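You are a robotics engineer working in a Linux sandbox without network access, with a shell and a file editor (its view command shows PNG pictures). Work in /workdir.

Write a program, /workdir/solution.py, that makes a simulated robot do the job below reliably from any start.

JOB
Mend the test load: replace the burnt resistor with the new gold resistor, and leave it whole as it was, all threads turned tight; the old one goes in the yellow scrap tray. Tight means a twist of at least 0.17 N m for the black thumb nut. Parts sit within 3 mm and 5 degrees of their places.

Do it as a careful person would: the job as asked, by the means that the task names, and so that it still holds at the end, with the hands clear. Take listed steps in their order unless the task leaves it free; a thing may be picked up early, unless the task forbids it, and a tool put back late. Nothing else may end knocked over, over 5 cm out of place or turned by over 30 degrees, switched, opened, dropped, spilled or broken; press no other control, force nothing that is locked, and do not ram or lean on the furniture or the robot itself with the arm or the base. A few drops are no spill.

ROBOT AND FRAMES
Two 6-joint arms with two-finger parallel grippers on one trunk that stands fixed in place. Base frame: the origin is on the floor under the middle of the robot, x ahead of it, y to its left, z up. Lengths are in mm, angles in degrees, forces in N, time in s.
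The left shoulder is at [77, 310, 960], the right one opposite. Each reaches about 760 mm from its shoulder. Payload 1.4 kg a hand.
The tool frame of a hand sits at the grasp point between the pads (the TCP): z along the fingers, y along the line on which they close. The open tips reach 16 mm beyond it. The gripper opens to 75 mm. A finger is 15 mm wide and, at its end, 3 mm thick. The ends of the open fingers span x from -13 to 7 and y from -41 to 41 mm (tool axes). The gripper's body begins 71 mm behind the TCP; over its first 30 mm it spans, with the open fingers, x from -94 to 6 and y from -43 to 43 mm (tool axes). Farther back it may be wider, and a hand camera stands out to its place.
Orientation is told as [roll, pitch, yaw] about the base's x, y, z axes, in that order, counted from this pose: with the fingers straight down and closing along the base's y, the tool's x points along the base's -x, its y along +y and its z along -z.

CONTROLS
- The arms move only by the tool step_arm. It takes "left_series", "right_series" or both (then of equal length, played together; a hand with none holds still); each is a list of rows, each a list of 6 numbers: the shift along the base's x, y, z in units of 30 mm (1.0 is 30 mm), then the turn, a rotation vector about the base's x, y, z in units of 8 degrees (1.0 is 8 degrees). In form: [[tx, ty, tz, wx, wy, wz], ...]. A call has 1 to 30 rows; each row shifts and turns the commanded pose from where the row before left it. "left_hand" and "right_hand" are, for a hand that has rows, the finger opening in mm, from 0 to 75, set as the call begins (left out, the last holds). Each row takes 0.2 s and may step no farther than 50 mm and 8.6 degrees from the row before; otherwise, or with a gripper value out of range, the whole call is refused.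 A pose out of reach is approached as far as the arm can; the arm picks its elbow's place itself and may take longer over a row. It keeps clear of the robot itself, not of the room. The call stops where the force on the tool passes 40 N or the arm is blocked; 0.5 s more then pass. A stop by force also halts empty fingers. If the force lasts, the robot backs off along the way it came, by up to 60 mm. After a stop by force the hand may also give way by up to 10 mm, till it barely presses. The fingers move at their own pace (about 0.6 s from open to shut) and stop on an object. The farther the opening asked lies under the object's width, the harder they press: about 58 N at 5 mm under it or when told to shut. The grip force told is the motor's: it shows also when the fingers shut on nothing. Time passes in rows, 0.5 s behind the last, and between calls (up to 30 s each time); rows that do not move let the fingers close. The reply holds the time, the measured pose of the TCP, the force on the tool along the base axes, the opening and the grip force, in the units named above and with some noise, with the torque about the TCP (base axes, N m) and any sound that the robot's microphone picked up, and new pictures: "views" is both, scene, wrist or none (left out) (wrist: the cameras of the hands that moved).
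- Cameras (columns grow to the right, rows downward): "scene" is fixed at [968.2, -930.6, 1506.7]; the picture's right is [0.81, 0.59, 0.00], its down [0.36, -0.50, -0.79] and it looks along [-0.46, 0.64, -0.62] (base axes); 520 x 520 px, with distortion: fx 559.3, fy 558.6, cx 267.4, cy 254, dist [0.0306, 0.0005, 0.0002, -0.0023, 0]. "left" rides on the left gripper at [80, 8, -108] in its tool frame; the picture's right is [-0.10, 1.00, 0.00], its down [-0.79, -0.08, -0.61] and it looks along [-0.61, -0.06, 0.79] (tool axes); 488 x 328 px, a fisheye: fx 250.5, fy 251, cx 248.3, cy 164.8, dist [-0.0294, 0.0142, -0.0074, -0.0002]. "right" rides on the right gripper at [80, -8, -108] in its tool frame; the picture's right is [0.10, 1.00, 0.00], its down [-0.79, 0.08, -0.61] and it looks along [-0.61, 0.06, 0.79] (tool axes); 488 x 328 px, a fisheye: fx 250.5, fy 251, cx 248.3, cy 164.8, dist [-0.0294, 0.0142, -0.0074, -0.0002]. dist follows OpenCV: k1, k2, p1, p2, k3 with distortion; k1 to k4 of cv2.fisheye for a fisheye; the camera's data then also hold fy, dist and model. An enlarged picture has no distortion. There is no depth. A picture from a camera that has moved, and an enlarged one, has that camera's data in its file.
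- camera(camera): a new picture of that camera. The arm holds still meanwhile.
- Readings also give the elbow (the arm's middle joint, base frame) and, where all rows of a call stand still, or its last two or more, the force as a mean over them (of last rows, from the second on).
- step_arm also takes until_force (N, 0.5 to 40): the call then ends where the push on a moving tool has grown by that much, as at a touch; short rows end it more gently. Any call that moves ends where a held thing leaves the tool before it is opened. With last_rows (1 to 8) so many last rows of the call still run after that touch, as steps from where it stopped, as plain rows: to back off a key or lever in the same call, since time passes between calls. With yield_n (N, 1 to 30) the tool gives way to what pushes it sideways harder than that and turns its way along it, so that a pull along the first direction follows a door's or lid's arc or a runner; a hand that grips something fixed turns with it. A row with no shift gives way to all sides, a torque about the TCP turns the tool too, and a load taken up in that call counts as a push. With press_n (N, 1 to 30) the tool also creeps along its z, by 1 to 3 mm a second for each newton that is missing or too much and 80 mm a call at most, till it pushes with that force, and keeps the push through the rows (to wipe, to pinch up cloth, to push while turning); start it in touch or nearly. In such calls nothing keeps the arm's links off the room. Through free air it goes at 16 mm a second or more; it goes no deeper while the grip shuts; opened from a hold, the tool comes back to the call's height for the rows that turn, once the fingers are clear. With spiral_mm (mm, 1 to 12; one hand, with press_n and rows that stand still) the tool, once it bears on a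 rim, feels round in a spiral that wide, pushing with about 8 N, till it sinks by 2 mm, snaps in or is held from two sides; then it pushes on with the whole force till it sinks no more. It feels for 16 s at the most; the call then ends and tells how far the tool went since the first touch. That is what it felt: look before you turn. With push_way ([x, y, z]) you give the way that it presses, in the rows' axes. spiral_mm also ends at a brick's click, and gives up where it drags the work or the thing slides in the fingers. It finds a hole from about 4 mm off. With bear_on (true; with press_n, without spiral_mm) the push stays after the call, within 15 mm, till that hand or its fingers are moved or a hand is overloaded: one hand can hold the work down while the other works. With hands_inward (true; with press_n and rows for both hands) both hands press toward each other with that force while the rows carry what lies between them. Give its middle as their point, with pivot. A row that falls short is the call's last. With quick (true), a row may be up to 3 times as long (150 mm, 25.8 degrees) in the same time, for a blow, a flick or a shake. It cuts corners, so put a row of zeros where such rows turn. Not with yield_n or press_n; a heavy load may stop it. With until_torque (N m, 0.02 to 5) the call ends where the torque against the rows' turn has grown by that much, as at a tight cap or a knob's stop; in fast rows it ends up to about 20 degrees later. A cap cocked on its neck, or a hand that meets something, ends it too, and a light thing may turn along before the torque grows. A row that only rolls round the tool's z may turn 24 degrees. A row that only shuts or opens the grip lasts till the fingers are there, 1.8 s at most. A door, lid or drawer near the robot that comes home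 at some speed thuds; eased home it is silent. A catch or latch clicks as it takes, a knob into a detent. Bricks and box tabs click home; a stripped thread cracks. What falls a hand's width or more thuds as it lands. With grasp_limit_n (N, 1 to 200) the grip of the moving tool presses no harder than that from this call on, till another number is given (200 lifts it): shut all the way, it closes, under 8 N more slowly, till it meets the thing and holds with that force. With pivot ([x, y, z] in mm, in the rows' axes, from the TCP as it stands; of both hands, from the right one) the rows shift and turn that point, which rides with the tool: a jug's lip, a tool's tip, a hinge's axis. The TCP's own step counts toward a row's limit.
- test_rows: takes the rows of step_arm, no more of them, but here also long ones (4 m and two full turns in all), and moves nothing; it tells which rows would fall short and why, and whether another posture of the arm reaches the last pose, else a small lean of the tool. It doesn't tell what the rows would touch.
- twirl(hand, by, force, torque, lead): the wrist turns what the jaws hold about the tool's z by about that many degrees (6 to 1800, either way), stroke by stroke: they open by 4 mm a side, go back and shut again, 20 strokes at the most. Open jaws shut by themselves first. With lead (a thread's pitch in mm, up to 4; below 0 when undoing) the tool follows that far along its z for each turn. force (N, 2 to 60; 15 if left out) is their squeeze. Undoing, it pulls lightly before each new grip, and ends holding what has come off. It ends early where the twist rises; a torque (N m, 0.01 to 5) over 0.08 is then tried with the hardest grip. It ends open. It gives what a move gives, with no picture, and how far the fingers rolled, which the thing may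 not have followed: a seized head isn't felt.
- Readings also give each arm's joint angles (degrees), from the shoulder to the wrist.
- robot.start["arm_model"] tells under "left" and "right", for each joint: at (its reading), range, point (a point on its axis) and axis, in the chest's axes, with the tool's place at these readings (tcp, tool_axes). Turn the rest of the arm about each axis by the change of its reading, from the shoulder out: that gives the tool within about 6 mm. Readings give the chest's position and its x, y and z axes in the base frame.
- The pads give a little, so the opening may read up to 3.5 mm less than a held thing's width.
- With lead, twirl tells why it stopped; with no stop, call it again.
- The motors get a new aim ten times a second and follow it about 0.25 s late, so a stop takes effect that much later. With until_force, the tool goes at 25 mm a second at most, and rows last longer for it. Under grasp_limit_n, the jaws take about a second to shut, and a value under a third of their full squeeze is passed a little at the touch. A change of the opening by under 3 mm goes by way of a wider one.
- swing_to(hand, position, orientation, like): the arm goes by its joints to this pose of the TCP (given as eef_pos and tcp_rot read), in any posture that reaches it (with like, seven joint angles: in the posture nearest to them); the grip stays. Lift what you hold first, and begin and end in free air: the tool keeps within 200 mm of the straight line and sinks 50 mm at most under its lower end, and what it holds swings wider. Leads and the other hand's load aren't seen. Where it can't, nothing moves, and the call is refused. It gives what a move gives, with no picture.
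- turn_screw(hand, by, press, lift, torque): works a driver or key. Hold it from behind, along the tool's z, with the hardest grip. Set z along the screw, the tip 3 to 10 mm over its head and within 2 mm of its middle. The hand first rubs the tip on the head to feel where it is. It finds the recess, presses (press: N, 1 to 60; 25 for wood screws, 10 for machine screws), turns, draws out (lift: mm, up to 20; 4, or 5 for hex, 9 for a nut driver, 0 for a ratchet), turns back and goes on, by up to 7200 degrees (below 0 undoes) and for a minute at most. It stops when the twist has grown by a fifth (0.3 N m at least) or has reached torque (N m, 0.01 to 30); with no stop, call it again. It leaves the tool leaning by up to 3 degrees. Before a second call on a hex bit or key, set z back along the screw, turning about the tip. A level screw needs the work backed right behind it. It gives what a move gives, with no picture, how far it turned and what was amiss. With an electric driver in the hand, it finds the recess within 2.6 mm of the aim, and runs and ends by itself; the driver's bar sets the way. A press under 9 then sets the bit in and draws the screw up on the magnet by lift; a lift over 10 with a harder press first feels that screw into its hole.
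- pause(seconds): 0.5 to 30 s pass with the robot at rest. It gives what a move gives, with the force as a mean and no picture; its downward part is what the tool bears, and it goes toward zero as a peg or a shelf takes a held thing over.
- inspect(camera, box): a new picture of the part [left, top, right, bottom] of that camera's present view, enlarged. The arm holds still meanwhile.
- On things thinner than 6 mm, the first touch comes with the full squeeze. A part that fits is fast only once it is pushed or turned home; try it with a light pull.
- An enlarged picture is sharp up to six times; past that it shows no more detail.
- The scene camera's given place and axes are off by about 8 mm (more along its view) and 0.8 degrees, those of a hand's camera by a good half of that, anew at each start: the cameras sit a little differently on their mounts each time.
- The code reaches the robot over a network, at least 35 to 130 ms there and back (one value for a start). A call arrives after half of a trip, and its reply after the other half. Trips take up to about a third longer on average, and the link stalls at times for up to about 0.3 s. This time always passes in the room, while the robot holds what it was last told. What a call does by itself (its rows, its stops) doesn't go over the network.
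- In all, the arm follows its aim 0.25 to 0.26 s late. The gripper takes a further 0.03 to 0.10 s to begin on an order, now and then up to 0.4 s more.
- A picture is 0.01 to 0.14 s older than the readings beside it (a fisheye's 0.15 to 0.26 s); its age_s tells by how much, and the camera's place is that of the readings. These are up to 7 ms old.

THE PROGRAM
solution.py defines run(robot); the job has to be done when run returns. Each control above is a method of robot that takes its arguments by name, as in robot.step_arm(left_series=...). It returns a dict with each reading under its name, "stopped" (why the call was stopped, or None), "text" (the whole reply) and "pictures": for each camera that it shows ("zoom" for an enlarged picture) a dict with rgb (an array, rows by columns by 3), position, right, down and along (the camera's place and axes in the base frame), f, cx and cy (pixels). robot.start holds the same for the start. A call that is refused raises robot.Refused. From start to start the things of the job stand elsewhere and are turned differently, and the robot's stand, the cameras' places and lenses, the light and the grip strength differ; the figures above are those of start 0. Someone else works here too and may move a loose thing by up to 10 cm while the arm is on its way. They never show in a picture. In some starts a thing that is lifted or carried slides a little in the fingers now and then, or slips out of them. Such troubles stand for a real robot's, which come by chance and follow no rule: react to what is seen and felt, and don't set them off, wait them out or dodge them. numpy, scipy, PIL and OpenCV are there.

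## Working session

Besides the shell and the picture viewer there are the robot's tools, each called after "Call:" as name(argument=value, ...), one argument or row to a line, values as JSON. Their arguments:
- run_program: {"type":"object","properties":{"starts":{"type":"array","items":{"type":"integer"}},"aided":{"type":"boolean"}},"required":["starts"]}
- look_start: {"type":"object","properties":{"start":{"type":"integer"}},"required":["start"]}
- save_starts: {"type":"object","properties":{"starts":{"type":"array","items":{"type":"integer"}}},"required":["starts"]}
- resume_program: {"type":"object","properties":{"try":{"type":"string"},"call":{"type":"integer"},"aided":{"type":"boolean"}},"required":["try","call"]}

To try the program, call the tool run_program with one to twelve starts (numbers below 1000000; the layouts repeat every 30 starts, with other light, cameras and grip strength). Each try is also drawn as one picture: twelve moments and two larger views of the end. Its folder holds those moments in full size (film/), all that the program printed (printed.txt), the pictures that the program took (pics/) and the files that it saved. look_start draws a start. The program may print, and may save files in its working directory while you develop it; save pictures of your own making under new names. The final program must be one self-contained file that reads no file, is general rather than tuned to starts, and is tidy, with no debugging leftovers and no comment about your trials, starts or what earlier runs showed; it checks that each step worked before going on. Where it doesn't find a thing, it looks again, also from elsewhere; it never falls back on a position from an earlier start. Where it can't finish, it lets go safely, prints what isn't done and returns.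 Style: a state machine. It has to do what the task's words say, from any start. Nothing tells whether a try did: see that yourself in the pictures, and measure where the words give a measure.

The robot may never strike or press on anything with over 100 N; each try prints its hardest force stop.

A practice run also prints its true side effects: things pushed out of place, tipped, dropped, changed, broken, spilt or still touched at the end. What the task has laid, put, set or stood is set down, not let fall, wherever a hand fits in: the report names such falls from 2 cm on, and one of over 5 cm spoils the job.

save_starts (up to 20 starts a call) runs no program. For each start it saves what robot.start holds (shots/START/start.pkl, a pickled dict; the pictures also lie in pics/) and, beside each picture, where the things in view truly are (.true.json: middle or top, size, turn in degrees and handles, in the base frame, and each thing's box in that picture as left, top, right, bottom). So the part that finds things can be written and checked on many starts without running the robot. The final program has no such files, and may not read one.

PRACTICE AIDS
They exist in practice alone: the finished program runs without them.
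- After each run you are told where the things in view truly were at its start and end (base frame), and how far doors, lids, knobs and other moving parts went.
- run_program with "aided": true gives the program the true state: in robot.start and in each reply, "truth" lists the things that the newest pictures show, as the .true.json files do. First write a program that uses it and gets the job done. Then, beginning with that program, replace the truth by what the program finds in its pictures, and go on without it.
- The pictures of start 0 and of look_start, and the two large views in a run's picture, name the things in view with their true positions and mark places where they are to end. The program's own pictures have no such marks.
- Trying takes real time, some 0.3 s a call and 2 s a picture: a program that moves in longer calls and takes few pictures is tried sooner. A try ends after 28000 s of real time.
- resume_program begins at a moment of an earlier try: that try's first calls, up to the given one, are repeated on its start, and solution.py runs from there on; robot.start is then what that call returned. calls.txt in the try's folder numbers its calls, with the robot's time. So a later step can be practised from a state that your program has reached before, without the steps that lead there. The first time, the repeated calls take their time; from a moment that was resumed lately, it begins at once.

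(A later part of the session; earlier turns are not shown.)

```bash
cd /workdir; cat src/d_view.py src/e_chain.py
```

```text
# ------------------------------------------------------------------ pictures

Fit = namedtuple("Fit", "pose support count information")


def camera_pose(picture):
    left, _, right = np.linalg.svd(np.array([picture["right"], picture["down"], picture["along"]], float).T)
    return pose(picture["position"], left @ right)


def sample(image, pixels, method=cv2.INTER_CUBIC):
    """The colours at an array of pixel positions."""
    grid = np.asarray(pixels, np.float32).reshape(len(pixels), -1, 2)
    return cv2.remap(image, grid, None, method, borderMode=cv2.BORDER_REPLICATE).reshape(*np.shape(pixels)[:-1], 4)


class View:
    """A picture of the hand camera, with the poses of camera and tool in the work frame."""

    def __init__(self, picture, width):
        self.image = np.dstack([picture["rgb"], np.min(picture["rgb"], 2)]).astype(np.float32)
        self.focal = np.array([picture["f"], picture.get("fy", picture["f"])], float)
        self.centre = np.array([picture["cx"], picture["cy"]], float)
        self.fisheye = np.asarray(picture["dist"], float) if picture.get("model") == "fisheye" else None
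        self.reading, self.hand = camera_pose(picture), Shape([GRIPPER_BODY, *finger_solids(width)])
        self.joints = self.camera = self.tool = None

    @property
    def eye(self):
        return self.camera[:3, 3]

    def bent(self, angle):
        return np.polyval(np.r_[self.fisheye[::-1], 1], angle * angle)

    def project(self, points):
        local = (np.atleast_2d(points) - self.eye) @ self.camera[:3, :3]
        if self.fisheye is None:
            return local[:, :2] / np.maximum(local[:, 2:], 1e-3) * self.focal + self.centre
        radius = np.hypot(local[:, 0], local[:, 1]) + 1e-9
        angle = np.minimum(np.arctan2(radius, local[:, 2]), 1.45)
        return local[:, :2] * (angle * self.bent(angle) / radius)[:, None] * self.focal + self.centre

    def on_plane(self, pixels, z):
        """Where the rays through these pixels meet the level z."""
        plane = (np.atleast_2d(pixels) - self.centre) / self.focal
        if self.fisheye is not None:
            angle = radius = np.hypot(*plane.T) + 1e-9
            for _ in range(6):
                angle = radius / self.bent(angle)
            plane = plane * (np.tan(np.minimum(angle, 1.5)) / radius)[:, None]
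        rays = np.c_[plane, np.ones(len(plane))] @ self.camera[:3, :3].T
        return self.eye + rays * ((z - self.eye[2]) / np.minimum(rays[:, 2], -1e-3))[:, None]

    def sees(self, points, others=()):
        """Tells for each point whether it is in the picture and hidden by neither the hand nor the others."""
        pixels = self.project(points)
        seen = (pixels > 3).all(1) & (pixels < np.array(self.image.shape[1::-1]) - 4).all(1)
        if self.fisheye is not None:
            seen &= np.hypot(*((pixels - self.centre) / self.focal).T) < 1.0
        toward = self.eye - points
        clear = points + 3 * toward / np.linalg.norm(toward, axis=1)[:, None]
        for shape, place, ends in [(self.hand, self.tool, points)] + [(*other, clear) for other in others]:
            back = inverse(place)
            seen[seen] = ~shape.hides(apply(back, self.eye), apply(back, ends[seen]), 1.0)
        return seen

    def colours(self, points):
        """The colours at an array of points."""
        return sample(self.image, self.project(points.reshape(-1, 3)).reshape(*points.shape[:-1], 2))

    def scale(self, point):
        """Pixels to the mm at this point."""
        return self.focal[0] / length(point - self.eye)

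    def visible_edges(self, shape, place, others, with_marks=True):
        rows = shape.edges(apply(inverse(place), self.eye), with_marks)
        return rows[self.sees(apply(place, rows[:, :3]), others)]

    def expected(self, rows, place):
        """Where the edge samples fall in the picture, and their outward normals there."""
        points = apply(place, rows[:, :3])
        pixels = self.project(points)
        way = self.project(points + .2 * rows[:, 3:6] @ place[:3, :3].T) - pixels
        out = self.project(points + .2 * rows[:, 6:9] @ place[:3, :3].T) - pixels
        normals = np.c_[-way[:, 1], way[:, 0]] / (np.hypot(*way.T)[:, None] + 1e-12)
        return pixels, normals * np.where((normals * out).sum(1) < 0, -1, 1)[:, None]

    def edges_near(self, pixels, normals, tints, reach):
        """Finds along each normal the place where the tint drops most."""
        span = max(2, round(reach / 5), round(self.focal[0] / 500))
        offsets = np.arange(-2 * round(reach) - span - 1, 2 * round(reach) + span + 2) / 2
        lines = pixels[:, None] + offsets[:, None] * normals[:, None]
        aside = np.c_[-normals[:, 1], normals[:, 0]][:, None] * span / 2
        profile = (sum(sample(self.image, lines + k * aside) for k in (-1, 0, 1)) * tints[:, None]).sum(2) / 3
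        drops, offsets = profile[:, :-2 * span] - profile[:, 2 * span:], offsets[span:-span]
        peaks = (drops[:, 1:-1] >= drops[:, :-2]) & (drops[:, 1:-1] >= drops[:, 2:])
        best = 1 + np.argmax(drops[:, 1:-1] * peaks * np.exp(-.5 * (offsets[1:-1] / reach) ** 2), 1)
        before, at, after = (drops[np.arange(len(best)), best + k] for k in (-1, 0, 1))
        fine = np.clip(.25 * (before - after) / np.minimum(before - 2 * at + after, -1e-6), -.5, .5)
        return pixels + (offsets[best] + fine)[:, None] * normals, (at > 3) & (at >= before) & (at >= after)

    def likely_places(self, rows, guess, search, turn):
        """The few poses, shifted by up to search and turned by up to turn, whose edges match the picture best."""
        middle = apply(guess, rows[:, :3].mean(0))
        stride = max(1.0, search * self.scale(middle) / 16)
        smooth = cv2.GaussianBlur(self.image, (0, 0), stride)
        steps = np.arange(-search * self.scale(middle), search * self.scale(middle) + .1, stride)
        shifts = np.stack(np.meshgrid(steps, steps), -1)
        to_space = np.linalg.pinv((self.project(middle + np.eye(3)) - self.project(middle)).T)
        turns = round(turn * np.ptp(rows[:, :2], axis=0).max() / 300)
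        peaks = []
        for depth, yaw in product((-.6, 0, .6), np.linspace(-turn, turn, 2 * turns + 1) if turns else [0]):
            place = pose(depth * search * unit(middle - self.eye)) @ about(middle, yaw * UP) @ guess
            pixels, normals = self.expected(rows, place)
            spots = pixels[:, None, None] + shifts
            inner, outer = (sample(smooth, spots + k * stride * normals[:, None, None], cv2.INTER_LINEAR) for k in (-1, 1))
            score = np.tanh(np.einsum("nijc,nc->nij", inner - outer, rows[:, 9:]) / 15).mean(0)
            score *= 1 - .1 * (shifts ** 2).sum(2) / steps[0] ** 2
            peaks += [(score[i, j], pose(to_space @ shifts[i, j]) @ place)
                      for i, j in np.argwhere(score >= cv2.dilate(score, np.ones((5, 5))))]
        return [place for _, place in sorted(peaks, key=lambda peak: -peak[0])[:4]]

    def refine(self, shape, place, guess, spread, others, reach):
        """Draws a shape's edges onto those in the picture that lie within reach."""
        prior, scale = np.diag(1 / np.square(spread)), self.scale(apply(place, shape.corners.mean(0)))
        finest = max(1.5, .5 * scale)
        for window in [*np.geomspace(max(reach * scale, finest), finest, 4 if reach < 3 else 8), finest]:
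            rows = self.visible_edges(shape, place, others, window <= max(2.5 * scale, finest + .01))
            if len(rows) < 8:
                return Fit(guess, 0.0, 0, np.zeros((6, 6)))
            pixels, normals = self.expected(rows, place)
            found, good = self.edges_near(pixels, normals, rows[:, 9:], window)
            for _ in range(3):
                points = apply(place, rows[:, :3])
                errors = ((self.project(points) - found) * normals).sum(1)
                rates = np.stack([((self.project(points + .01 * axis) - found) * normals).sum(1) - errors
                                  for axis in np.eye(3)], 1) / .01
                slopes = np.c_[rates, np.radians(np.cross(points - place[:3, 3], rates))]
                weights = good / (1 + (3 * errors / window) ** 2) ** 2 / (window / 3) ** 2
                information = slopes.T @ (slopes * weights[:, None])
                pull = slopes.T @ (weights * errors) + prior @ difference(guess, place)
                place = moved(place, -np.linalg.solve(information + prior, pull))
        matched = normals[good & (np.abs(errors) < .65 * finest)]
        shares = np.linalg.eigvals(np.linalg.solve(normals.T @ normals + np.eye(2), matched.T @ matched))
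        return Fit(place, float(shares.real.min()), len(matched), information)

    def fit(self, shape, guess, spread, others=(), search=0.0, turn=0.0, reach=1.5):
        """Fits a shape to the picture. spread: how far guess may be off, in its three shifts and three turns.

        The support of the result is the share of its edges that were found, in the direction where it is least.
        """
        rows = self.visible_edges(shape, guess, others)
        starts = [guess]
        if search and len(rows) >= 8:
            starts += self.likely_places(rows[::len(rows) // 150 + 1], guess, search, turn)
        return max((self.refine(shape, start, guess, spread, others, reach) for start in starts),
                   key=lambda fit: fit.support * fit.count / (1 + .02 * length(difference(guess, fit.pose) / spread) ** 2))


def best(fits):
    return max(fits, key=lambda fit: fit.support * fit.count, default=Fit(np.eye(4), 0.0, 0, np.zeros((6, 6))))


# ------------------------------------------------------------------ the arm's geometry

GRIP_POINT = np.array([-2.0, 0.0, 11.0])    # the middle of the pads' ends, in the tool frame
MOVING_JOINTS = [0, 1, 3, 4, 5, 6]
JOINT_RESERVE = np.array([[8, 8], [8, 8], [38, 25], [12, 12], [20, 20], [9, 9]])    # kept from the limits in plans


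def read_pose(reply, side):
    roll, pitch, yaw = reply[side + "_tcp_rot"]
    return pose(reply[side + "_eef_pos"], rot([0, 0, yaw]) @ rot([0, pitch, 0]) @ rot([roll, 0, 0]) @ FINGERS_DOWN)


def hand_at(point, yaw, lean, roll=0.0):
    """The tool pose with the pads' ends at a point; lean tips the wrist back, toward the camera's side."""
    turn = rot([0, 0, yaw]) @ rot([0, -lean, 0]) @ rot([roll, 0, 0]) @ FINGERS_DOWN
    return pose(point - turn @ GRIP_POINT, turn)


def hand_angles(tool):
    """Yaw, lean and roll of a tool pose."""
    turn = tool[:3, :3] @ FINGERS_DOWN
    return np.degrees([np.arctan2(turn[1, 0], turn[0, 0]), np.arcsin(turn[2, 0]), np.arctan2(turn[2, 1], turn[2, 2])])


def hand_above(tips, yaw, lean):
    """The tool pose over the origin that has the fingers' lowest corner at the height tips."""
    tool = hand_at(np.zeros(3), yaw, lean)
    return raised(tool, tips - apply(tool, [[6, 0, 16], [-6, 0, 16]])[:, 2].min())


class Chain:
    """An arm's joints as the motors read them, in the base frame."""

    def __init__(self, start, side):
        model = {key: np.array(value, float) for key, value in start["arm_model"][side].items()}
        chest = pose(start["chest position"], np.array(start["chest axes"], float).T)
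        self.zero, self.limits = model["at"][MOVING_JOINTS], model["range"][MOVING_JOINTS]
        self.points = apply(chest, model["point"][MOVING_JOINTS])
        self.axes = np.array([unit(chest[:3, :3] @ axis) for axis in model["axis"][MOVING_JOINTS]])
        self.tool = read_pose(start, side)

    def links(self, joints):
        result = [np.eye(4)]
        for point, axis, angle in zip(self.points, self.axes, joints - self.zero):
            result.append(result[-1] @ about(point, axis * angle))
        return result

    def place(self, joints):
        return self.links(joints)[-1] @ self.tool

    def bearing(self, p):
        x, y = p[:2, 3] - self.points[0, :2]
        return np.degrees(np.arctan2(y, x))

    def solve(self, target, joints=None):
        """The joint angles that reach a pose, nearest to the given ones; None if there are none."""
        if joints is None:
            swing = self.bearing(target) - self.bearing(self.tool)
            turns = np.array([swing, 0, 0, 0, 0, heading(target) - heading(self.tool) - swing])
            joints = wrap(self.zero + turns * np.sign(self.axes[:, 2]))
        for _ in range(15):
            links = np.array(self.links(joints))
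            tool = links[-1] @ self.tool
            error = difference(tool, target)
            if length(error) < .02:
                return joints
            axes = np.einsum("nij,nj->ni", links[:-1, :3, :3], self.axes)
            points = np.einsum("nij,nj->ni", links[:-1, :3, :3], self.points) + links[:-1, :3, 3]
            slopes = np.c_[np.radians(np.cross(axes, tool[:3, 3] - points)), axes].T
            step = np.linalg.solve(slopes.T @ slopes + 1e-4 * np.eye(6), slopes.T @ error)
            joints = joints + step / max(1, np.abs(step).max() / 25)
        return None

    def margin(self, joints, reserve=JOINT_RESERVE):
        """By how many degrees the joints stay within their range, less a reserve."""
        if joints is None:
            return -90.0
        return (np.c_[joints - self.limits[:, 0], self.limits[:, 1] - joints] - reserve).min()


class Calibration:
    """Tells where hand and camera truly are, from the joints' readings. It learns from pictures of the case.

    Its numbers are the offsets of the six joints, the shift and turn of the arm's base, the shift
    of the hand on the wrist and the turn of the camera on the hand. The anchor takes up the rest,
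    so that the latest sighting is met exactly.
    """

    def __init__(self, start, side):
        self.chain = Chain(start, side)
        self.nominal_mount = inverse(self.chain.tool) @ camera_pose(start["pictures"][side])
        self.origin, self.anchor, self.camera_shift = np.eye(4), np.eye(4), np.zeros(3)
        self.spread = np.repeat([3.0, 25.0, 2.5, 2.5, 0.5], [6, 3, 3, 3, 3])
        self.numbers = np.zeros(18)
        self.sightings = []

    def base(self, numbers):
        return self.origin @ pose(numbers[6:9]) @ about(self.chain.points[0], numbers[9:12])

    def mount(self, numbers):
        return about(GRIP_POINT, numbers[15:]) @ pose(self.camera_shift) @ self.nominal_mount

    def tool(self, joints):
        numbers = self.numbers
        return self.anchor @ self.base(numbers) @ self.chain.place(joints + numbers[:6]) @ pose(numbers[12:15])

    def joints_for(self, tool, near=None):
        numbers = self.numbers
        target = inverse(self.anchor @ self.base(numbers)) @ tool @ pose(-numbers[12:15])
        joints = self.chain.solve(target, None if near is None else near + numbers[:6])
        return None if joints is None else joints - numbers[:6]

    def place(self, view):
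        view.tool = self.tool(view.joints)
        view.camera = view.tool @ self.mount(self.numbers)
        return view

    def learn(self, view, fit, place):
        """Takes in that the thing of this fit truly has the given pose."""
        noise = np.diag(np.repeat([0.7, 0.2], 3) ** 2) + 4 * inverse(fit.information + 1e-4 * np.eye(6))
        seen = inverse(view.camera) @ fit.pose
        known = [np.abs(sighting[0] - view.joints).max() < 6 for sighting in self.sightings]
        if sum(known) < 2:
            self.sightings.append((view.joints, seen, place, inverse(np.linalg.cholesky(noise))))
            self.update()
        self.anchor = np.eye(4)
        self.anchor = place @ inverse(self.tool(view.joints) @ self.mount(self.numbers) @ seen)
        self.place(view)

    def errors(self, numbers):
        base, hand = self.base(numbers), pose(numbers[12:15]) @ self.mount(numbers)
        return np.concatenate([weight @ difference(place, base @ self.chain.place(joints + numbers[:6]) @ hand @ seen)
                               for joints, seen, place, weight in self.sightings])

    def update(self):
        """Fits the numbers to all sightings; those that disagree with the rest count less."""
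        errors = self.errors(self.numbers)
        slopes = np.stack([self.errors(self.numbers + step) - errors for step in .05 * np.eye(18)], 1) / .05
        step, weights = np.zeros(18), np.ones(len(errors))
        for _ in range(5):
            step = -np.linalg.solve(slopes.T @ (slopes * weights[:, None]) + np.diag(self.spread ** -2),
                                    slopes.T @ (weights * errors) + self.numbers / self.spread ** 2)
            weights = 1 / np.sqrt(1 + ((errors + slopes @ step) / 2) ** 2)
        self.numbers = self.numbers + step
```

```bash
cd /workdir; cat src/f_arm.py
```

```text
# ------------------------------------------------------------------ moving and looking

JOINT_DRAG = np.array([0.17, 0.17, 0.25, 0.4, 0.35, 0.35])    # how far friction lets each joint trail its command


class Arm:
    """One arm with its gripper and camera. Poses are in the work frame."""

    def __init__(self, robot, side):
        self.robot, self.side = robot, side
        self.calibration = Calibration(robot.start, side)
        self.chain = self.calibration.chain
        self.lens = View(robot.start["pictures"][side], 0)
        self.note(robot.start)
        self.command = self.joints

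    def note(self, reply):
        side = self.side
        told = np.array(reply[side + "_joint angles"], float)[MOVING_JOINTS]
        exact = self.chain.solve(read_pose(reply, side), told)
        self.joints = told if exact is None else exact
        self.width, self.squeeze = reply[side + "_width"], reply[side + "_grip_force"]
        self.force, self.moment = np.array(reply[side + "_wrist_force"]), np.array(reply[side + "_moment"])
        self.heard = reply.get("heard") or ""

    @property
    def tool(self):
        return self.calibration.tool(self.joints)

    @property
    def point(self):
        return apply(self.tool, GRIP_POINT)

    @property
    def foot(self):
        """A point on the axis round which the whole arm swings."""
        return apply(self.calibration.origin, self.chain.points[0])

    def bearing(self, point):
        x, y = (point - self.foot)[:2]
        return np.degrees(np.arctan2(y, x))

    def reaches(self, *targets):
        return all(self.chain.margin(self.calibration.joints_for(target)) >= 0 for target in targets)

    def over(self, point, turn=0.0):
        """A pose to look from: at the point or as near to it as the arm gets, leaning no more than it must."""
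        back = unit((self.foot - point) * [1, 1, 0])
        for short, lean in product(range(0, 400, 25), (8, 16, 24)):
            target = hand_at(point + short * back, self.bearing(point) + turn, lean)
            if self.reaches(target):
                return target
        raise Setback("no place to look from is in reach")

    def play(self, path, opening=None, wait=0, **options):
        """Runs through poses, one a row, after some rows at rest. Each joint is led by its drag."""
        joints, commands, lead = self.joints, [self.command] * (wait + 1), np.zeros(6)
        for target in path:
            previous, joints = joints, self.calibration.joints_for(target, joints)
            if self.chain.margin(joints, 0) < -2:
                raise Setback("a pose on the way is out of reach")
            lead = np.clip(lead + 5 * (joints - previous), -JOINT_DRAG, JOINT_DRAG)
            commands.append(joints + lead)
        places = [self.chain.place(command) for command in commands]
        rows = [(difference(a, b) / np.repeat([30, 8], 3)).tolist() for a, b in zip(places, places[1:])]
        if opening is not None:
            options[self.side + "_hand"] = float(opening)
        for first in range(0, len(rows), 30):
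            reply = self.robot.step_arm(**{self.side + "_series": rows[first:first + 30]}, **options)
            self.note(reply)
            if reply["stopped"]:
                self.command = self.joints
                raise Setback("the arm was stopped: " + reply["stopped"])
        self.command = commands[-1]
        return joints

    def path(self, start, end, step, turn=6.5):
        """Poses from start to end, in steps of so many mm and degrees; the wrist turns the way that it can."""
        ends = []
        for tool in (start, end):
            point, angles = apply(tool, GRIP_POINT), hand_angles(tool)
            angles[0] = self.bearing(point) + wrap(angles[0] - self.bearing(point))
            ends.append(np.r_[point, angles])
        change = ends[1] - ends[0]
        count = int(max(length(change[:3]) / step, np.abs(change[3:]).sum() / turn)) + 1
        return [hand_at(p[:3], *p[3:]) for p in np.linspace(*ends, count + 1)[1:]]

    def go(self, *targets, step=30.0, **options):
        """Moves through free air. What the joints fall short by, under a load, is made up for from then on."""
        stops = [self.tool, *targets]
        legs = [self.path(a, b, step) + [b] for a, b in zip(stops, stops[1:]) if length(difference(a, b)) > .01]
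        wanted = self.play(sum(legs, []), **options)
        if length(self.point - apply(targets[-1], GRIP_POINT)) > 12:
            raise Setback("the arm did not get where it was sent")
        self.command = self.command - .7 * (wanted - self.joints)

    def feel(self, target, step, give):
        """Moves straight up or down till the target is reached or the hand trails by give. Tells which."""
        height = self.tool[2, 3] - target[2, 3]
        for rest in np.linspace(height, 0, int(abs(height) / step) + 2)[1:]:
            self.play([raised(target, rest)] * 2)
            if (self.tool[2, 3] - target[2, 3] - rest) * np.sign(height) > give:
                return False
        return True

    def relax(self):
        """Takes the push off whatever the hand touches."""
        self.play([self.tool])

    def shut(self, force):
        self.play([], 0, wait=6, grasp_limit_n=force)

    def open(self, width):
        for _ in range(3):
            self.play([], width, wait=2)
            if abs(self.width - width) < 2:
                return

    def view(self, picture):
        view = View(picture, self.width)
        exact = self.chain.solve(view.reading @ inverse(self.calibration.nominal_mount), self.joints)
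        view.joints = self.joints if exact is None else exact
        return self.calibration.place(view)

    def look(self):
        """The camera's whole picture."""
        return self.view(self.robot.camera(camera=self.side)["pictures"][self.side])

    def look_at(self, points, border=8.0):
        """An enlarged picture of what lies within border of these points."""
        self.lens.joints = self.joints
        lens = self.calibration.place(self.lens)
        size = np.array(lens.image.shape[1::-1])
        pixels = np.clip(lens.project(points), 0, size)
        half = np.minimum(np.maximum(np.ptp(pixels, axis=0) / 2 + border * lens.scale(points.mean(0)), 36), size / 2)
        middle = np.clip((pixels.min(0) + pixels.max(0)) / 2, half, size - half)
        box = [int(value) for value in np.r_[middle - half, middle + half]]
        return self.view(self.robot.inspect(camera=self.side, box=box)["pictures"]["zoom"])
```

```bash
cd /workdir; cat src/g_bench.py
```

```text
# ------------------------------------------------------------------ the things on the bench

def is_red(r, g, b):
    return (r > 1.7 * g) & (r > 1.7 * b) & (r > 50)


def is_gold(r, g, b):
    return (r > 1.7 * b) & (g > 1.45 * b) & (g > .55 * r) & (r > 50)


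def is_teal(r, g, b):
    return (g > 1.3 * r) & (b > 1.3 * r)


def is_dark(r, g, b):
    brightest = np.maximum(r, np.maximum(g, b))
    return brightest < .6 * cv2.medianBlur(np.clip(brightest, 0, 255).astype(np.uint8), 41)


def patches(mask):
    """The rows and columns of each connected patch of a mask, the largest first."""
    count, labels = cv2.connectedComponents(mask.astype(np.uint8))
    return [np.argwhere(labels == 1 + index) for index in np.argsort(-np.bincount(labels.ravel())[1:])[:30]]


def outline_of(points, shape):
    """Middle and size of the least rectangle round level points, and the heading that lays a shape along it."""
    middle, size, angle = cv2.minAreaRect(points[:, :2].astype(np.float32))
    extent = np.ptp(shape.corners, axis=0)
    return np.array(middle), np.sort(size), wrap(angle + 90 * ((size[0] > size[1]) != (extent[0] > extent[1])), 180)


def misfit(shape, a, b):
    """How far, at most, a shape's corners lie apart in two poses: sideways and in height."""
    shifts = apply(a, shape.corners) - apply(b, shape.corners)
    return np.hypot(*shifts[:, :2].T).max(), np.abs(shifts[:, 2]).max()


def rolled(place, angle, yaw=0.0):
    """A resistor's pose after a roll about its long axis and a turn about its own upright."""
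    return place @ about(10 * UP, [angle, 0, 0]) @ flat(0, 0, 0, yaw)


def label_of(view, place):
    """The print on a resistor's label, with a mean of zero and a norm of one."""
    grid = np.stack(np.meshgrid(np.arange(-22, 22.1, .5), np.arange(-5, 5.1, .5), [20.5]), -1)[:, :, 0]
    ink = cv2.GaussianBlur(view.colours(apply(place, grid))[..., :2].sum(2), (0, 0), 1.6)
    return unit(ink - ink.mean() + 1e-6)


Grip = namedtuple("Grip", "yaw width opening tips")    # tips: their height over the part's underside
Way = namedtuple("Way", "cost grip hold")              # hold: the part's pose in the tool frame
Goal = namedtuple("Goal", "cost pose")


class Part:
    """A loose thing. entry: how far it rises from its seat before it is free. support: what a fit of it must have."""

    def __init__(self, name, shape, colour, support, grips=(), seat=None, entry=0.0):
        self.name, self.shape, self.colour, self.support, self.grips = name, shape, colour, support, grips
        self.seat, self.entry, self.seated = seat, entry, seat is not None
        self.place, self.hold = seat, None


MAP_STEP = 2.0
MAP = np.stack(np.meshgrid(np.arange(-200, 201, MAP_STEP), np.arange(-360, 551, MAP_STEP), indexing="ij"), -1)
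OFF_BOARD = (np.abs(MAP - [-10, 0]) - [85, 235]).max(2)
LOOKOUTS = ((-30, 150), (-30, -100), (-90, 20), (0, 300), (70, 60), (50, -200), (-90, 250), (-90, -200))
LEVELS = (BOARD_TOP, 0.0, SOCKET_FLOOR, SINK_SEAT, NUT_SEAT)
LEANS = (22, 15, 29, 8, 36, -24, -34)


class Bench:
    """Knows where the things are, looks for them and plans the hand's way among them."""

    def __init__(self, arm):
        self.arm, self.case, self.label = arm, case_shape(()), None
        across = [Grip(yaw, 18, 32, 8.5) for yaw in (0, 180)]
        along = [Grip(yaw, 56, 72, 4) for yaw in (-90, 90)]
        self.nuts = [Part(f"{name} thumb nut", NUT, is_dark, .4, [Grip(yaw, 24, 44, 3.5) for yaw in range(0, 360, 30)],
                          flat(0, side * STUD_Y, NUT_SEAT), STUD_TOP - NUT_SEAT)
                     for name, side in (("left", 1), ("right", -1))]
        self.cover = Part("cover", COVER, is_red, .6, [Grip(yaw, 56, 72, 7.5) for yaw in (0, 180)],
                          flat(0, 0, COVER_SEAT), STUD_TOP - COVER_SEAT)
        self.sink = Part("heat sink", SINK, is_dark, .25, [Grip(yaw, 36, 54, 3.5) for yaw in (-90, 90)],
                         flat(0, 0, SINK_SEAT), STUD_TOP - SINK_SEAT)
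        self.burnt = Part("burnt resistor", BURNT, is_dark, .3, across + along, None, SOCKET_RIM - SOCKET_FLOOR)
        self.spare = Part("new resistor", RESISTOR, is_gold, .45, across + along, None, SOCKET_RIM - SOCKET_FLOOR)
        self.tray = Part("scrap tray", TRAY_OUTLINE, is_gold, .5)
        self.parts = [*self.nuts, self.cover, self.sink, self.burnt, self.spare, self.tray]

    def where(self, part):
        return part.place if part.hold is None else self.arm.tool @ part.hold

    def others(self, part=None):
        """The shapes and poses of the case and of all known things but this one."""
        return [(self.case, np.eye(4))] + [(TRAY if other is self.tray else other.shape, self.where(other))
                                           for other in self.parts if other is not part and other.place is not None]

    # ---- seeing

    def sight_case(self, search=4.0):
        """Corrects the calibration by a look at the cover, or at the case while that is open."""
        if self.cover.seated:
            shape, place, others = COVER, self.cover.seat, self.others(self.cover)
        else:
            shape, place, others = self.case, np.eye(4), self.others()[1:]
        for reach in (search, search + 12):
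            view = self.arm.look_at(apply(place, shape.corners), reach + 4)
            fit = view.fit(shape, place, [6, 6, 6, 2, 2, 2], others, reach, reach / 4, 1.5 + reach / 8)
            if fit.support > .6 and fit.count > 70:
                self.arm.calibration.learn(view, fit, place)
                return view
        raise Setback("the case does not show where it should be")

    def fitted(self, part, view, guess, search, slant):
        """A part's fit to a picture. slant: by how many degrees it may lean otherwise than guessed."""
        spread, others = [search, search, 2 + slant / 2, slant, slant, max(search, slant)], self.others(part)
        if part is not self.spare or part.hold is not None or part.seated:
            return view.fit(part.shape, guess, spread, others, search, 0 if part.shape is NUT else search)
        block = view.fit(BLOCK, guess, spread, others, search, search, 2.5)
        if self.label is None or block.support < .3:
            return block
        place = max((rolled(block.pose, *turn) for turn in product((0, 90, -90, 180), (0, 180))),
                    key=lambda place: self.likeness(view, place))
        return view.fit(RESISTOR, place, [2, 2, 2, 3, 3, 3], others)

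    def likeness(self, view, place):
        """How well the new resistor's label agrees with a pose. A face that can't be seen may bear it."""
        if unit(view.eye - apply(place, 20 * UP)) @ place[:3, 2] < .25:
            return .4 + .05 * place[2, 2]
        return max((label_of(view, place @ pose([x, y, 0])) * self.label).sum()
                   for x, y in product((-1.5, 0, 1.5), (-1, 0, 1)))

    def see(self, part, search=5.0):
        """Measures a part's pose near the one that it is thought to have. Returns the view."""
        guess = self.where(part)
        level = part.hold is None and tilt(resting(part)) < .1
        for reach, slant in ((search, .7 if level else 3), (search + 10, 12)):
            view = self.arm.look_at(apply(guess, part.shape.corners), reach + 6)
            fit = self.fitted(part, view, guess, reach, slant)
            if fit.support > part.support and fit.count > 20:
                self.take(part, view, fit)
                return view
        raise Setback(f"the {part.name} does not show where it should be")

    def take(self, part, view, fit):
        """Notes a part's fitted pose. One that lies nearly level is taken to lie level."""
        part.place = fit.pose
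        if part.hold is not None:
            part.hold = inverse(view.tool) @ fit.pose
        elif tilt(resting(part)) < (5 if part.shape in (NUT, RESISTOR, BURNT) else 2):
            upright = resting(part)[:3, 2]
            middle = apply(fit.pose, part.shape.corners.mean(0))
            part.place = about(middle, np.degrees(np.cross(upright, UP))) @ fit.pose

    def look_down_on(self, point, height=160.0, square=False):
        """Brings the camera over a point: facing away from the arm's foot, or square to the work frame."""
        point = np.r_[point[:2], height]
        yaw = 0.0 if square else self.arm.bearing(point)
        spot = point - 55 * rot([0, 0, yaw])[:, 0]
        empty = all(part.hold is None for part in self.parts)
        self.travel(self.arm.over(spot, yaw - self.arm.bearing(spot)), 0 if empty and square else None)

    def ground(self, view, level, others=()):
        """The bench as seen from straight above: red, green and blue at a level, and where that level shows."""
        points = np.dstack([MAP, np.full(MAP.shape[:2], level)])
        return view.colours(points).transpose(2, 0, 1)[:3], view.sees(points.reshape(-1, 3), others).reshape(MAP.shape[:2])

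    def guesses(self, part, view):
        """For each patch of the part's colour and about its size, the poses that the part may have."""
        size = np.sort(np.ptp(part.shape.corners, axis=0)[:2])
        half = part.shape.corners[:, 2].max() / 2
        known = [(TRAY_OUTLINE if shape is TRAY and part is not self.burnt else shape, place)
                 for shape, place in self.others(part) if shape is not self.case or part is self.tray]
        colours, seen = self.ground(view, BOARD_TOP + half, [(shape, place) for shape, place in known
                                                             if shape is not COVER or part.shape is not NUT])
        found = []
        for patch in patches(cv2.morphologyEx((part.colour(*colours) & seen).astype(np.uint8), cv2.MORPH_CLOSE, None)):
            middle, extent, yaw = outline_of(MAP[tuple(patch.T)], part.shape)
            if (extent > .6 * size).all() and (extent < 1.25 * size + 25).all():
                pixel = view.project(np.r_[middle, BOARD_TOP + half])
                spots = [view.on_plane(pixel, level + half)[0] - half * UP for level in LEVELS]
                places = [flat(*spot, yaw) for spot in spots if spot[2] < 10 or (np.abs(spot[:2]) < [55, 95]).all()]
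                found.append((np.abs(np.log(extent / (size + 4))).sum(), places))
        return [places for _, places in sorted(found, key=lambda item: item[0])[:4]]

    def find(self, part, first):
        """Looks for a part near a first spot, and then all over the bench."""
        part.place, part.seated = None, False
        for spot in [first, *sorted(LOOKOUTS, key=lambda spot: length(np.subtract(first, spot)))]:
            self.look_down_on(spot)
            for places in self.guesses(part, self.arm.look()):
                view = self.arm.look_at(np.vstack([apply(place, part.shape.corners) for place in places]), 20)
                fit = best(self.fitted(part, view, place, 10, 12) for place in places)
                if fit.support > part.support and fit.count > 20:
                    self.take(part, view, fit)
                    return self.judge_seat(part, view)
        raise Setback(f"the {part.name} is not to be found")

    def locate(self, part):
        """Makes sure where a part lies, and whether it is in its seat."""
        if part.place is not None:
            self.look_down_on(part.place[:2, 3], part.place[2, 3] + 90)
            with suppress(Setback):
                if (np.abs(part.place[:2, 3]) < [50, 90]).all():
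                    view = self.sight_case(8)
                    if part is self.burnt and part.seated and self.is_sooty(view, part.seat):
                        return
                return self.judge_seat(part, self.see(part, 8))
        self.find(part, LOOKOUTS[0] if part.place is None else part.place[:2, 3])

    def is_sooty(self, view, place):
        """Whether the top of a resistor at this place is much darker than those of the sound ones."""
        top = np.stack(np.meshgrid(np.linspace(-24, 24, 13), np.linspace(-6, 6, 5), [20]), -1)[:, :, 0]
        shades = [np.median(view.colours(apply(flat(0, y, SOCKET_FLOOR), top))[..., 1]) for y in SOCKET_YS]
        return np.median(view.colours(apply(place, top))[..., 1]) < .45 * max(shades)

    def judge_seat(self, part, view):
        """Notes whether a part just seen is in its seat; for a nut, whether it is on its stud and how high."""
        if part.seat is None:
            return
        middle = part.shape.corners.mean(0)
        ray, target = apply(part.place, middle) - view.eye, apply(part.seat, middle)
        if part.shape is NUT:
            nearest = view.eye + ray * ((target - view.eye)[:2] @ ray[:2]) / (ray[:2] @ ray[:2])
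            part.seated = length((nearest - target)[:2]) < 2.5 and -2 < nearest[2] - target[2] < THREAD_LENGTH + 1.2
            place = raised(part.seat, nearest[2] - target[2])
        else:
            depth = np.clip(length(target - view.eye) - length(ray), -2.5, 2.5)
            sideways, upward = min(misfit(part.shape, pose(depth * unit(ray)) @ part.place, part.seat @ flat(0, 0, 0, turn))
                                   for turn in (0, 180))
            part.seated, place = sideways < 2.5 and upward < 2, part.seat
        if part.seated:
            part.place = place

    def read_sockets(self):
        """Tells the burnt resistor from the sound ones by the ends that show beside the heat sink."""
        view = self.sight_case(8)
        end = np.stack(np.meshgrid(np.linspace(-26, -21, 4), np.linspace(-5, 5, 5), [SINK_SEAT]), -1)[:, :, 0]
        golds = [np.mean(view.colours(end + [0, y, 0]) @ GOLD) for y in SOCKET_YS]
        sound = [y for y, gold in zip(SOCKET_YS, golds) if gold > .5 * max(golds)]
        if len(sound) != len(SOCKET_YS) - 1:
            raise Setback("the burnt resistor is not to be told from the others")
        self.case = case_shape(sound)
        self.burnt.seat = self.burnt.place = self.spare.seat = flat(0, SOCKET_YS[np.argmin(golds)], SOCKET_FLOOR)
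        self.burnt.seated = True

    def read_label(self):
        """Notes how the labels of the sound resistors read."""
        view = self.sight_case(8)
        self.label = unit(sum(label_of(view, flat(0, y, SOCKET_FLOOR)) for y in SOCKET_YS if y != self.spare.seat[1, 3]))

    # ---- planning

    def free_ground(self, view):
        """For the board's top and for the table, where a part may reach: bare ground, and a little over the board's edge."""
        colours, seen = self.ground(view, BOARD_TOP)
        teal = cv2.morphologyEx(is_teal(*colours).astype(np.uint8), cv2.MORPH_CLOSE, np.ones((5, 5))) > 0
        board = seen & np.where(OFF_BOARD < -6, teal, OFF_BOARD < 14)
        colours, seen = self.ground(view, 0.0)
        shades = np.log(np.stack([cv2.GaussianBlur(colour, (0, 0), 1) for colour in np.maximum(colours, 0)]) + 20)
        plain = (np.max([np.hypot(*np.gradient(shade)) for shade in shades], 0) < .07) & (np.ptp(shades, axis=0) < .25)
        table = seen & plain & (OFF_BOARD > 0) & (np.abs(MAP[..., 0] + 10) < 105) & (MAP[..., 1] > 0)
        return {BOARD_TOP: cv2.erode(board.astype(np.uint8), np.ones((5, 5))) > 0,
                0.0: cv2.erode(table.astype(np.uint8), np.ones((13, 13))) > 0}

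    def attitudes(self, part):
        """The ways, each with its cost, in which a part may be set down.

        The new resistor is to come nearer to the way it goes in. If it lies on a side, it is rolled so far that
        it tips over when let go, or else laid where the hand can roll it.
        """
        if part is not self.spare:
            return [Goal(0, flat(0, 0, 0, yaw)) for yaw in (range(0, 360, 30) if part.shape is NUT else (0, 90, -90))]
        roll = np.degrees(np.arctan2(part.place[2, 1], part.place[2, 2]))
        if abs(roll) < 45:
            return [Goal(abs(yaw) / 10 + 20 * (abs(yaw) > 60), flat(0, 0, 0, yaw)) for yaw in range(-180, 180, 20)]
        lying = 90 * round(roll / 90)
        return [Goal(cost + abs(yaw) / 30, flat(0, 0, 0, yaw) @ pose(rotation=rot([lying - by * np.sign(roll), 0, 0])))
                for cost, by, yaws in ((0, 70, range(-180, 180, 20)), (8, 60, range(-180, 180, 20)), (60, 0, (0, 180)))
                for yaw in yaws]

    def parking(self, part):
        """Free places near the case where a part can be set down."""
        self.look_down_on((-45, 90 if part.shape is NUT else 240), 190, square=True)
        free, goals = self.free_ground(self.arm.look()), []
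        open_ground = np.ones(MAP.shape[:2], np.uint8)
        for other in self.parts:
            if other is not part and other.place is not None and not other.seated:
                cv2.fillConvexPoly(open_ground, footprint(apply(other.place, other.shape.corners)[:, :2] - MAP[0, 0]), 0)
        elbow_room = 22 * (part is self.spare)
        room = cv2.distanceTransform(open_ground, cv2.DIST_L2, 5) * MAP_STEP - elbow_room
        room[(np.abs(MAP) < np.add([60, 106], elbow_room)).all(2)] = 0
        for (cost, attitude), (level, bare) in product(self.attitudes(part), free.items()):
            corners = apply(attitude, part.shape.corners)
            kernel = cv2.fillConvexPoly(np.zeros((111, 111), np.uint8), footprint(corners[:, :2] + 55 * MAP_STEP), 1)
            gaps = cv2.erode(room * bare, kernel, borderValue=0)
            fits = (gaps > 8) & ((OFF_BOARD < -18) | (level == 0))
            spots = MAP[fits]
            costs = cost + np.hypot(*spots.T) / 20 + np.maximum(25 - gaps[fits], 0) / 2 + 8 * (level == 0)
            for _ in range(5):
                if len(spots):
                    spot = spots[np.argmin(costs)]
                    goals.append(Goal(costs.min(), pose([*spot, level - corners[:, 2].min()]) @ attitude))
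                    apart = np.hypot(*(spots - spot).T) > 25
                    spots, costs = spots[apart], costs[apart]
        return goals

    def tray_places(self):
        """Where the burnt resistor can lie in the tray."""
        places = [flat(x, y, TRAY_FLOOR, yaw) for x, y, yaw in product((0, -18, 18), (0, -15, 15), range(0, 360, 15))]
        return [Goal(length(place[:2, 3]) / 5, self.tray.place @ place)
                for place in places if (np.abs(apply(place, BURNT.corners)[:, :2]) < [50, 35]).all()]

    def is_in_tray(self, part):
        return (np.abs(apply(inverse(self.tray.place) @ part.place, 10 * UP) - [0, 0, 14]) < [50, 35, 10]).all()

    def is_aside(self, part):
        """Whether a part lies low and clear of the case."""
        return part.place[2, 3] < 14 and BRACKETS.gaps(apply(part.place, part.shape.probes()) * [1, 1, 0] + 14 * UP).min() > 2

    def clearance(self, tool, width, part=None, carried=None):
        """The least gap between the hand, with what it carries, and all things but one part."""
        points = apply(tool, hand_probes(round(width)))
        if carried is not None:
            points = np.vstack([points, apply(tool @ carried.hold, carried.shape.probes())])
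        points = points[points[:, 2] < max(100, points[:, 2].min() + 1)]
        things = [(BOARD, np.eye(4)), (BRACKETS, np.eye(4)), *self.others(part)]
        return min(points[:, 2].min(), *(shape.gaps(apply(inverse(place), points)).min() for shape, place in things))

    def allows(self, tool, grip, part):
        """Whether the hand can come down to a pose, with its fingers open."""
        return self.arm.reaches(tool, raised(tool, 45)) and self.clearance(raised(tool, 3), grip.opening, part) > 2.5

    def strain(self, tool):
        yaw, lean, _ = hand_angles(tool)
        return (wrap(yaw - self.arm.bearing(tool[:3, 3])) / 40) ** 2 + abs(lean - LEANS[0]) / 4 + 15 * (lean < 0)

    def ways_to_hold(self, part):
        """The holds that the hand can take on a part where it lies."""
        tools = [(grip, resting(part) @ hand_above(grip.tips, grip.yaw, lean)) for grip, lean in product(part.grips, LEANS)]
        return [Way(self.strain(tool), grip, inverse(tool) @ part.place)
                for grip, tool in tools if self.allows(tool, grip, part)]

    def choose(self, part, ways, goals):
        """The easiest way to hold and the goal pose that go together; None for both if there are none."""
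        pairs = [(way, goal, goal.pose @ inverse(way.hold)) for way, goal in product(ways, goals)]
        pairs.sort(key=lambda pair: pair[0].cost + pair[1].cost + self.strain(pair[2]))
        return next(((way, goal.pose) for way, goal, tool in pairs[:2000] if self.allows(tool, way.grip, part)),
                    (None, None))

    def travel(self, target, opening=None):
        """Moves to a pose, as low over the things in between as is safe."""
        arm = self.arm
        carried = next((part for part in self.parts if part.hold is not None), None)
        heights = [apply(tool, GRIP_POINT)[2] for tool in (arm.tool, target)]
        for level in np.arange(min(heights), 130, 12).tolist() + [130]:
            corners = [raised(tool, max(level - height, 0)) for tool, height in zip((arm.tool, target), heights)]
            if all(self.clearance(tool, max(arm.width, opening or 0), carried, carried) > 12
                   for tool in arm.path(*corners, 15, 15)):
                break
        arm.go(*corners, target, opening=opening)


def resting(part):
    """A part's pose; for a resistor, rolled so that the face that it lies on counts as its underside."""
    angles = (0, 90, -90, 180) if part.shape in (RESISTOR, BURNT) else (0,)
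    return min((rolled(part.place, angle) for angle in angles), key=tilt)


def footprint(points):
    """The outline of points, in cells of the map."""
    return cv2.convexHull(np.round(points[:, ::-1] / MAP_STEP).astype(np.int32))


@cache
def hand_probes(width):
    return np.vstack([Shape(finger_solids(width)).probes(4), Shape([GRIPPER_BODY, CAMERA_BODY]).probes(12)])
```

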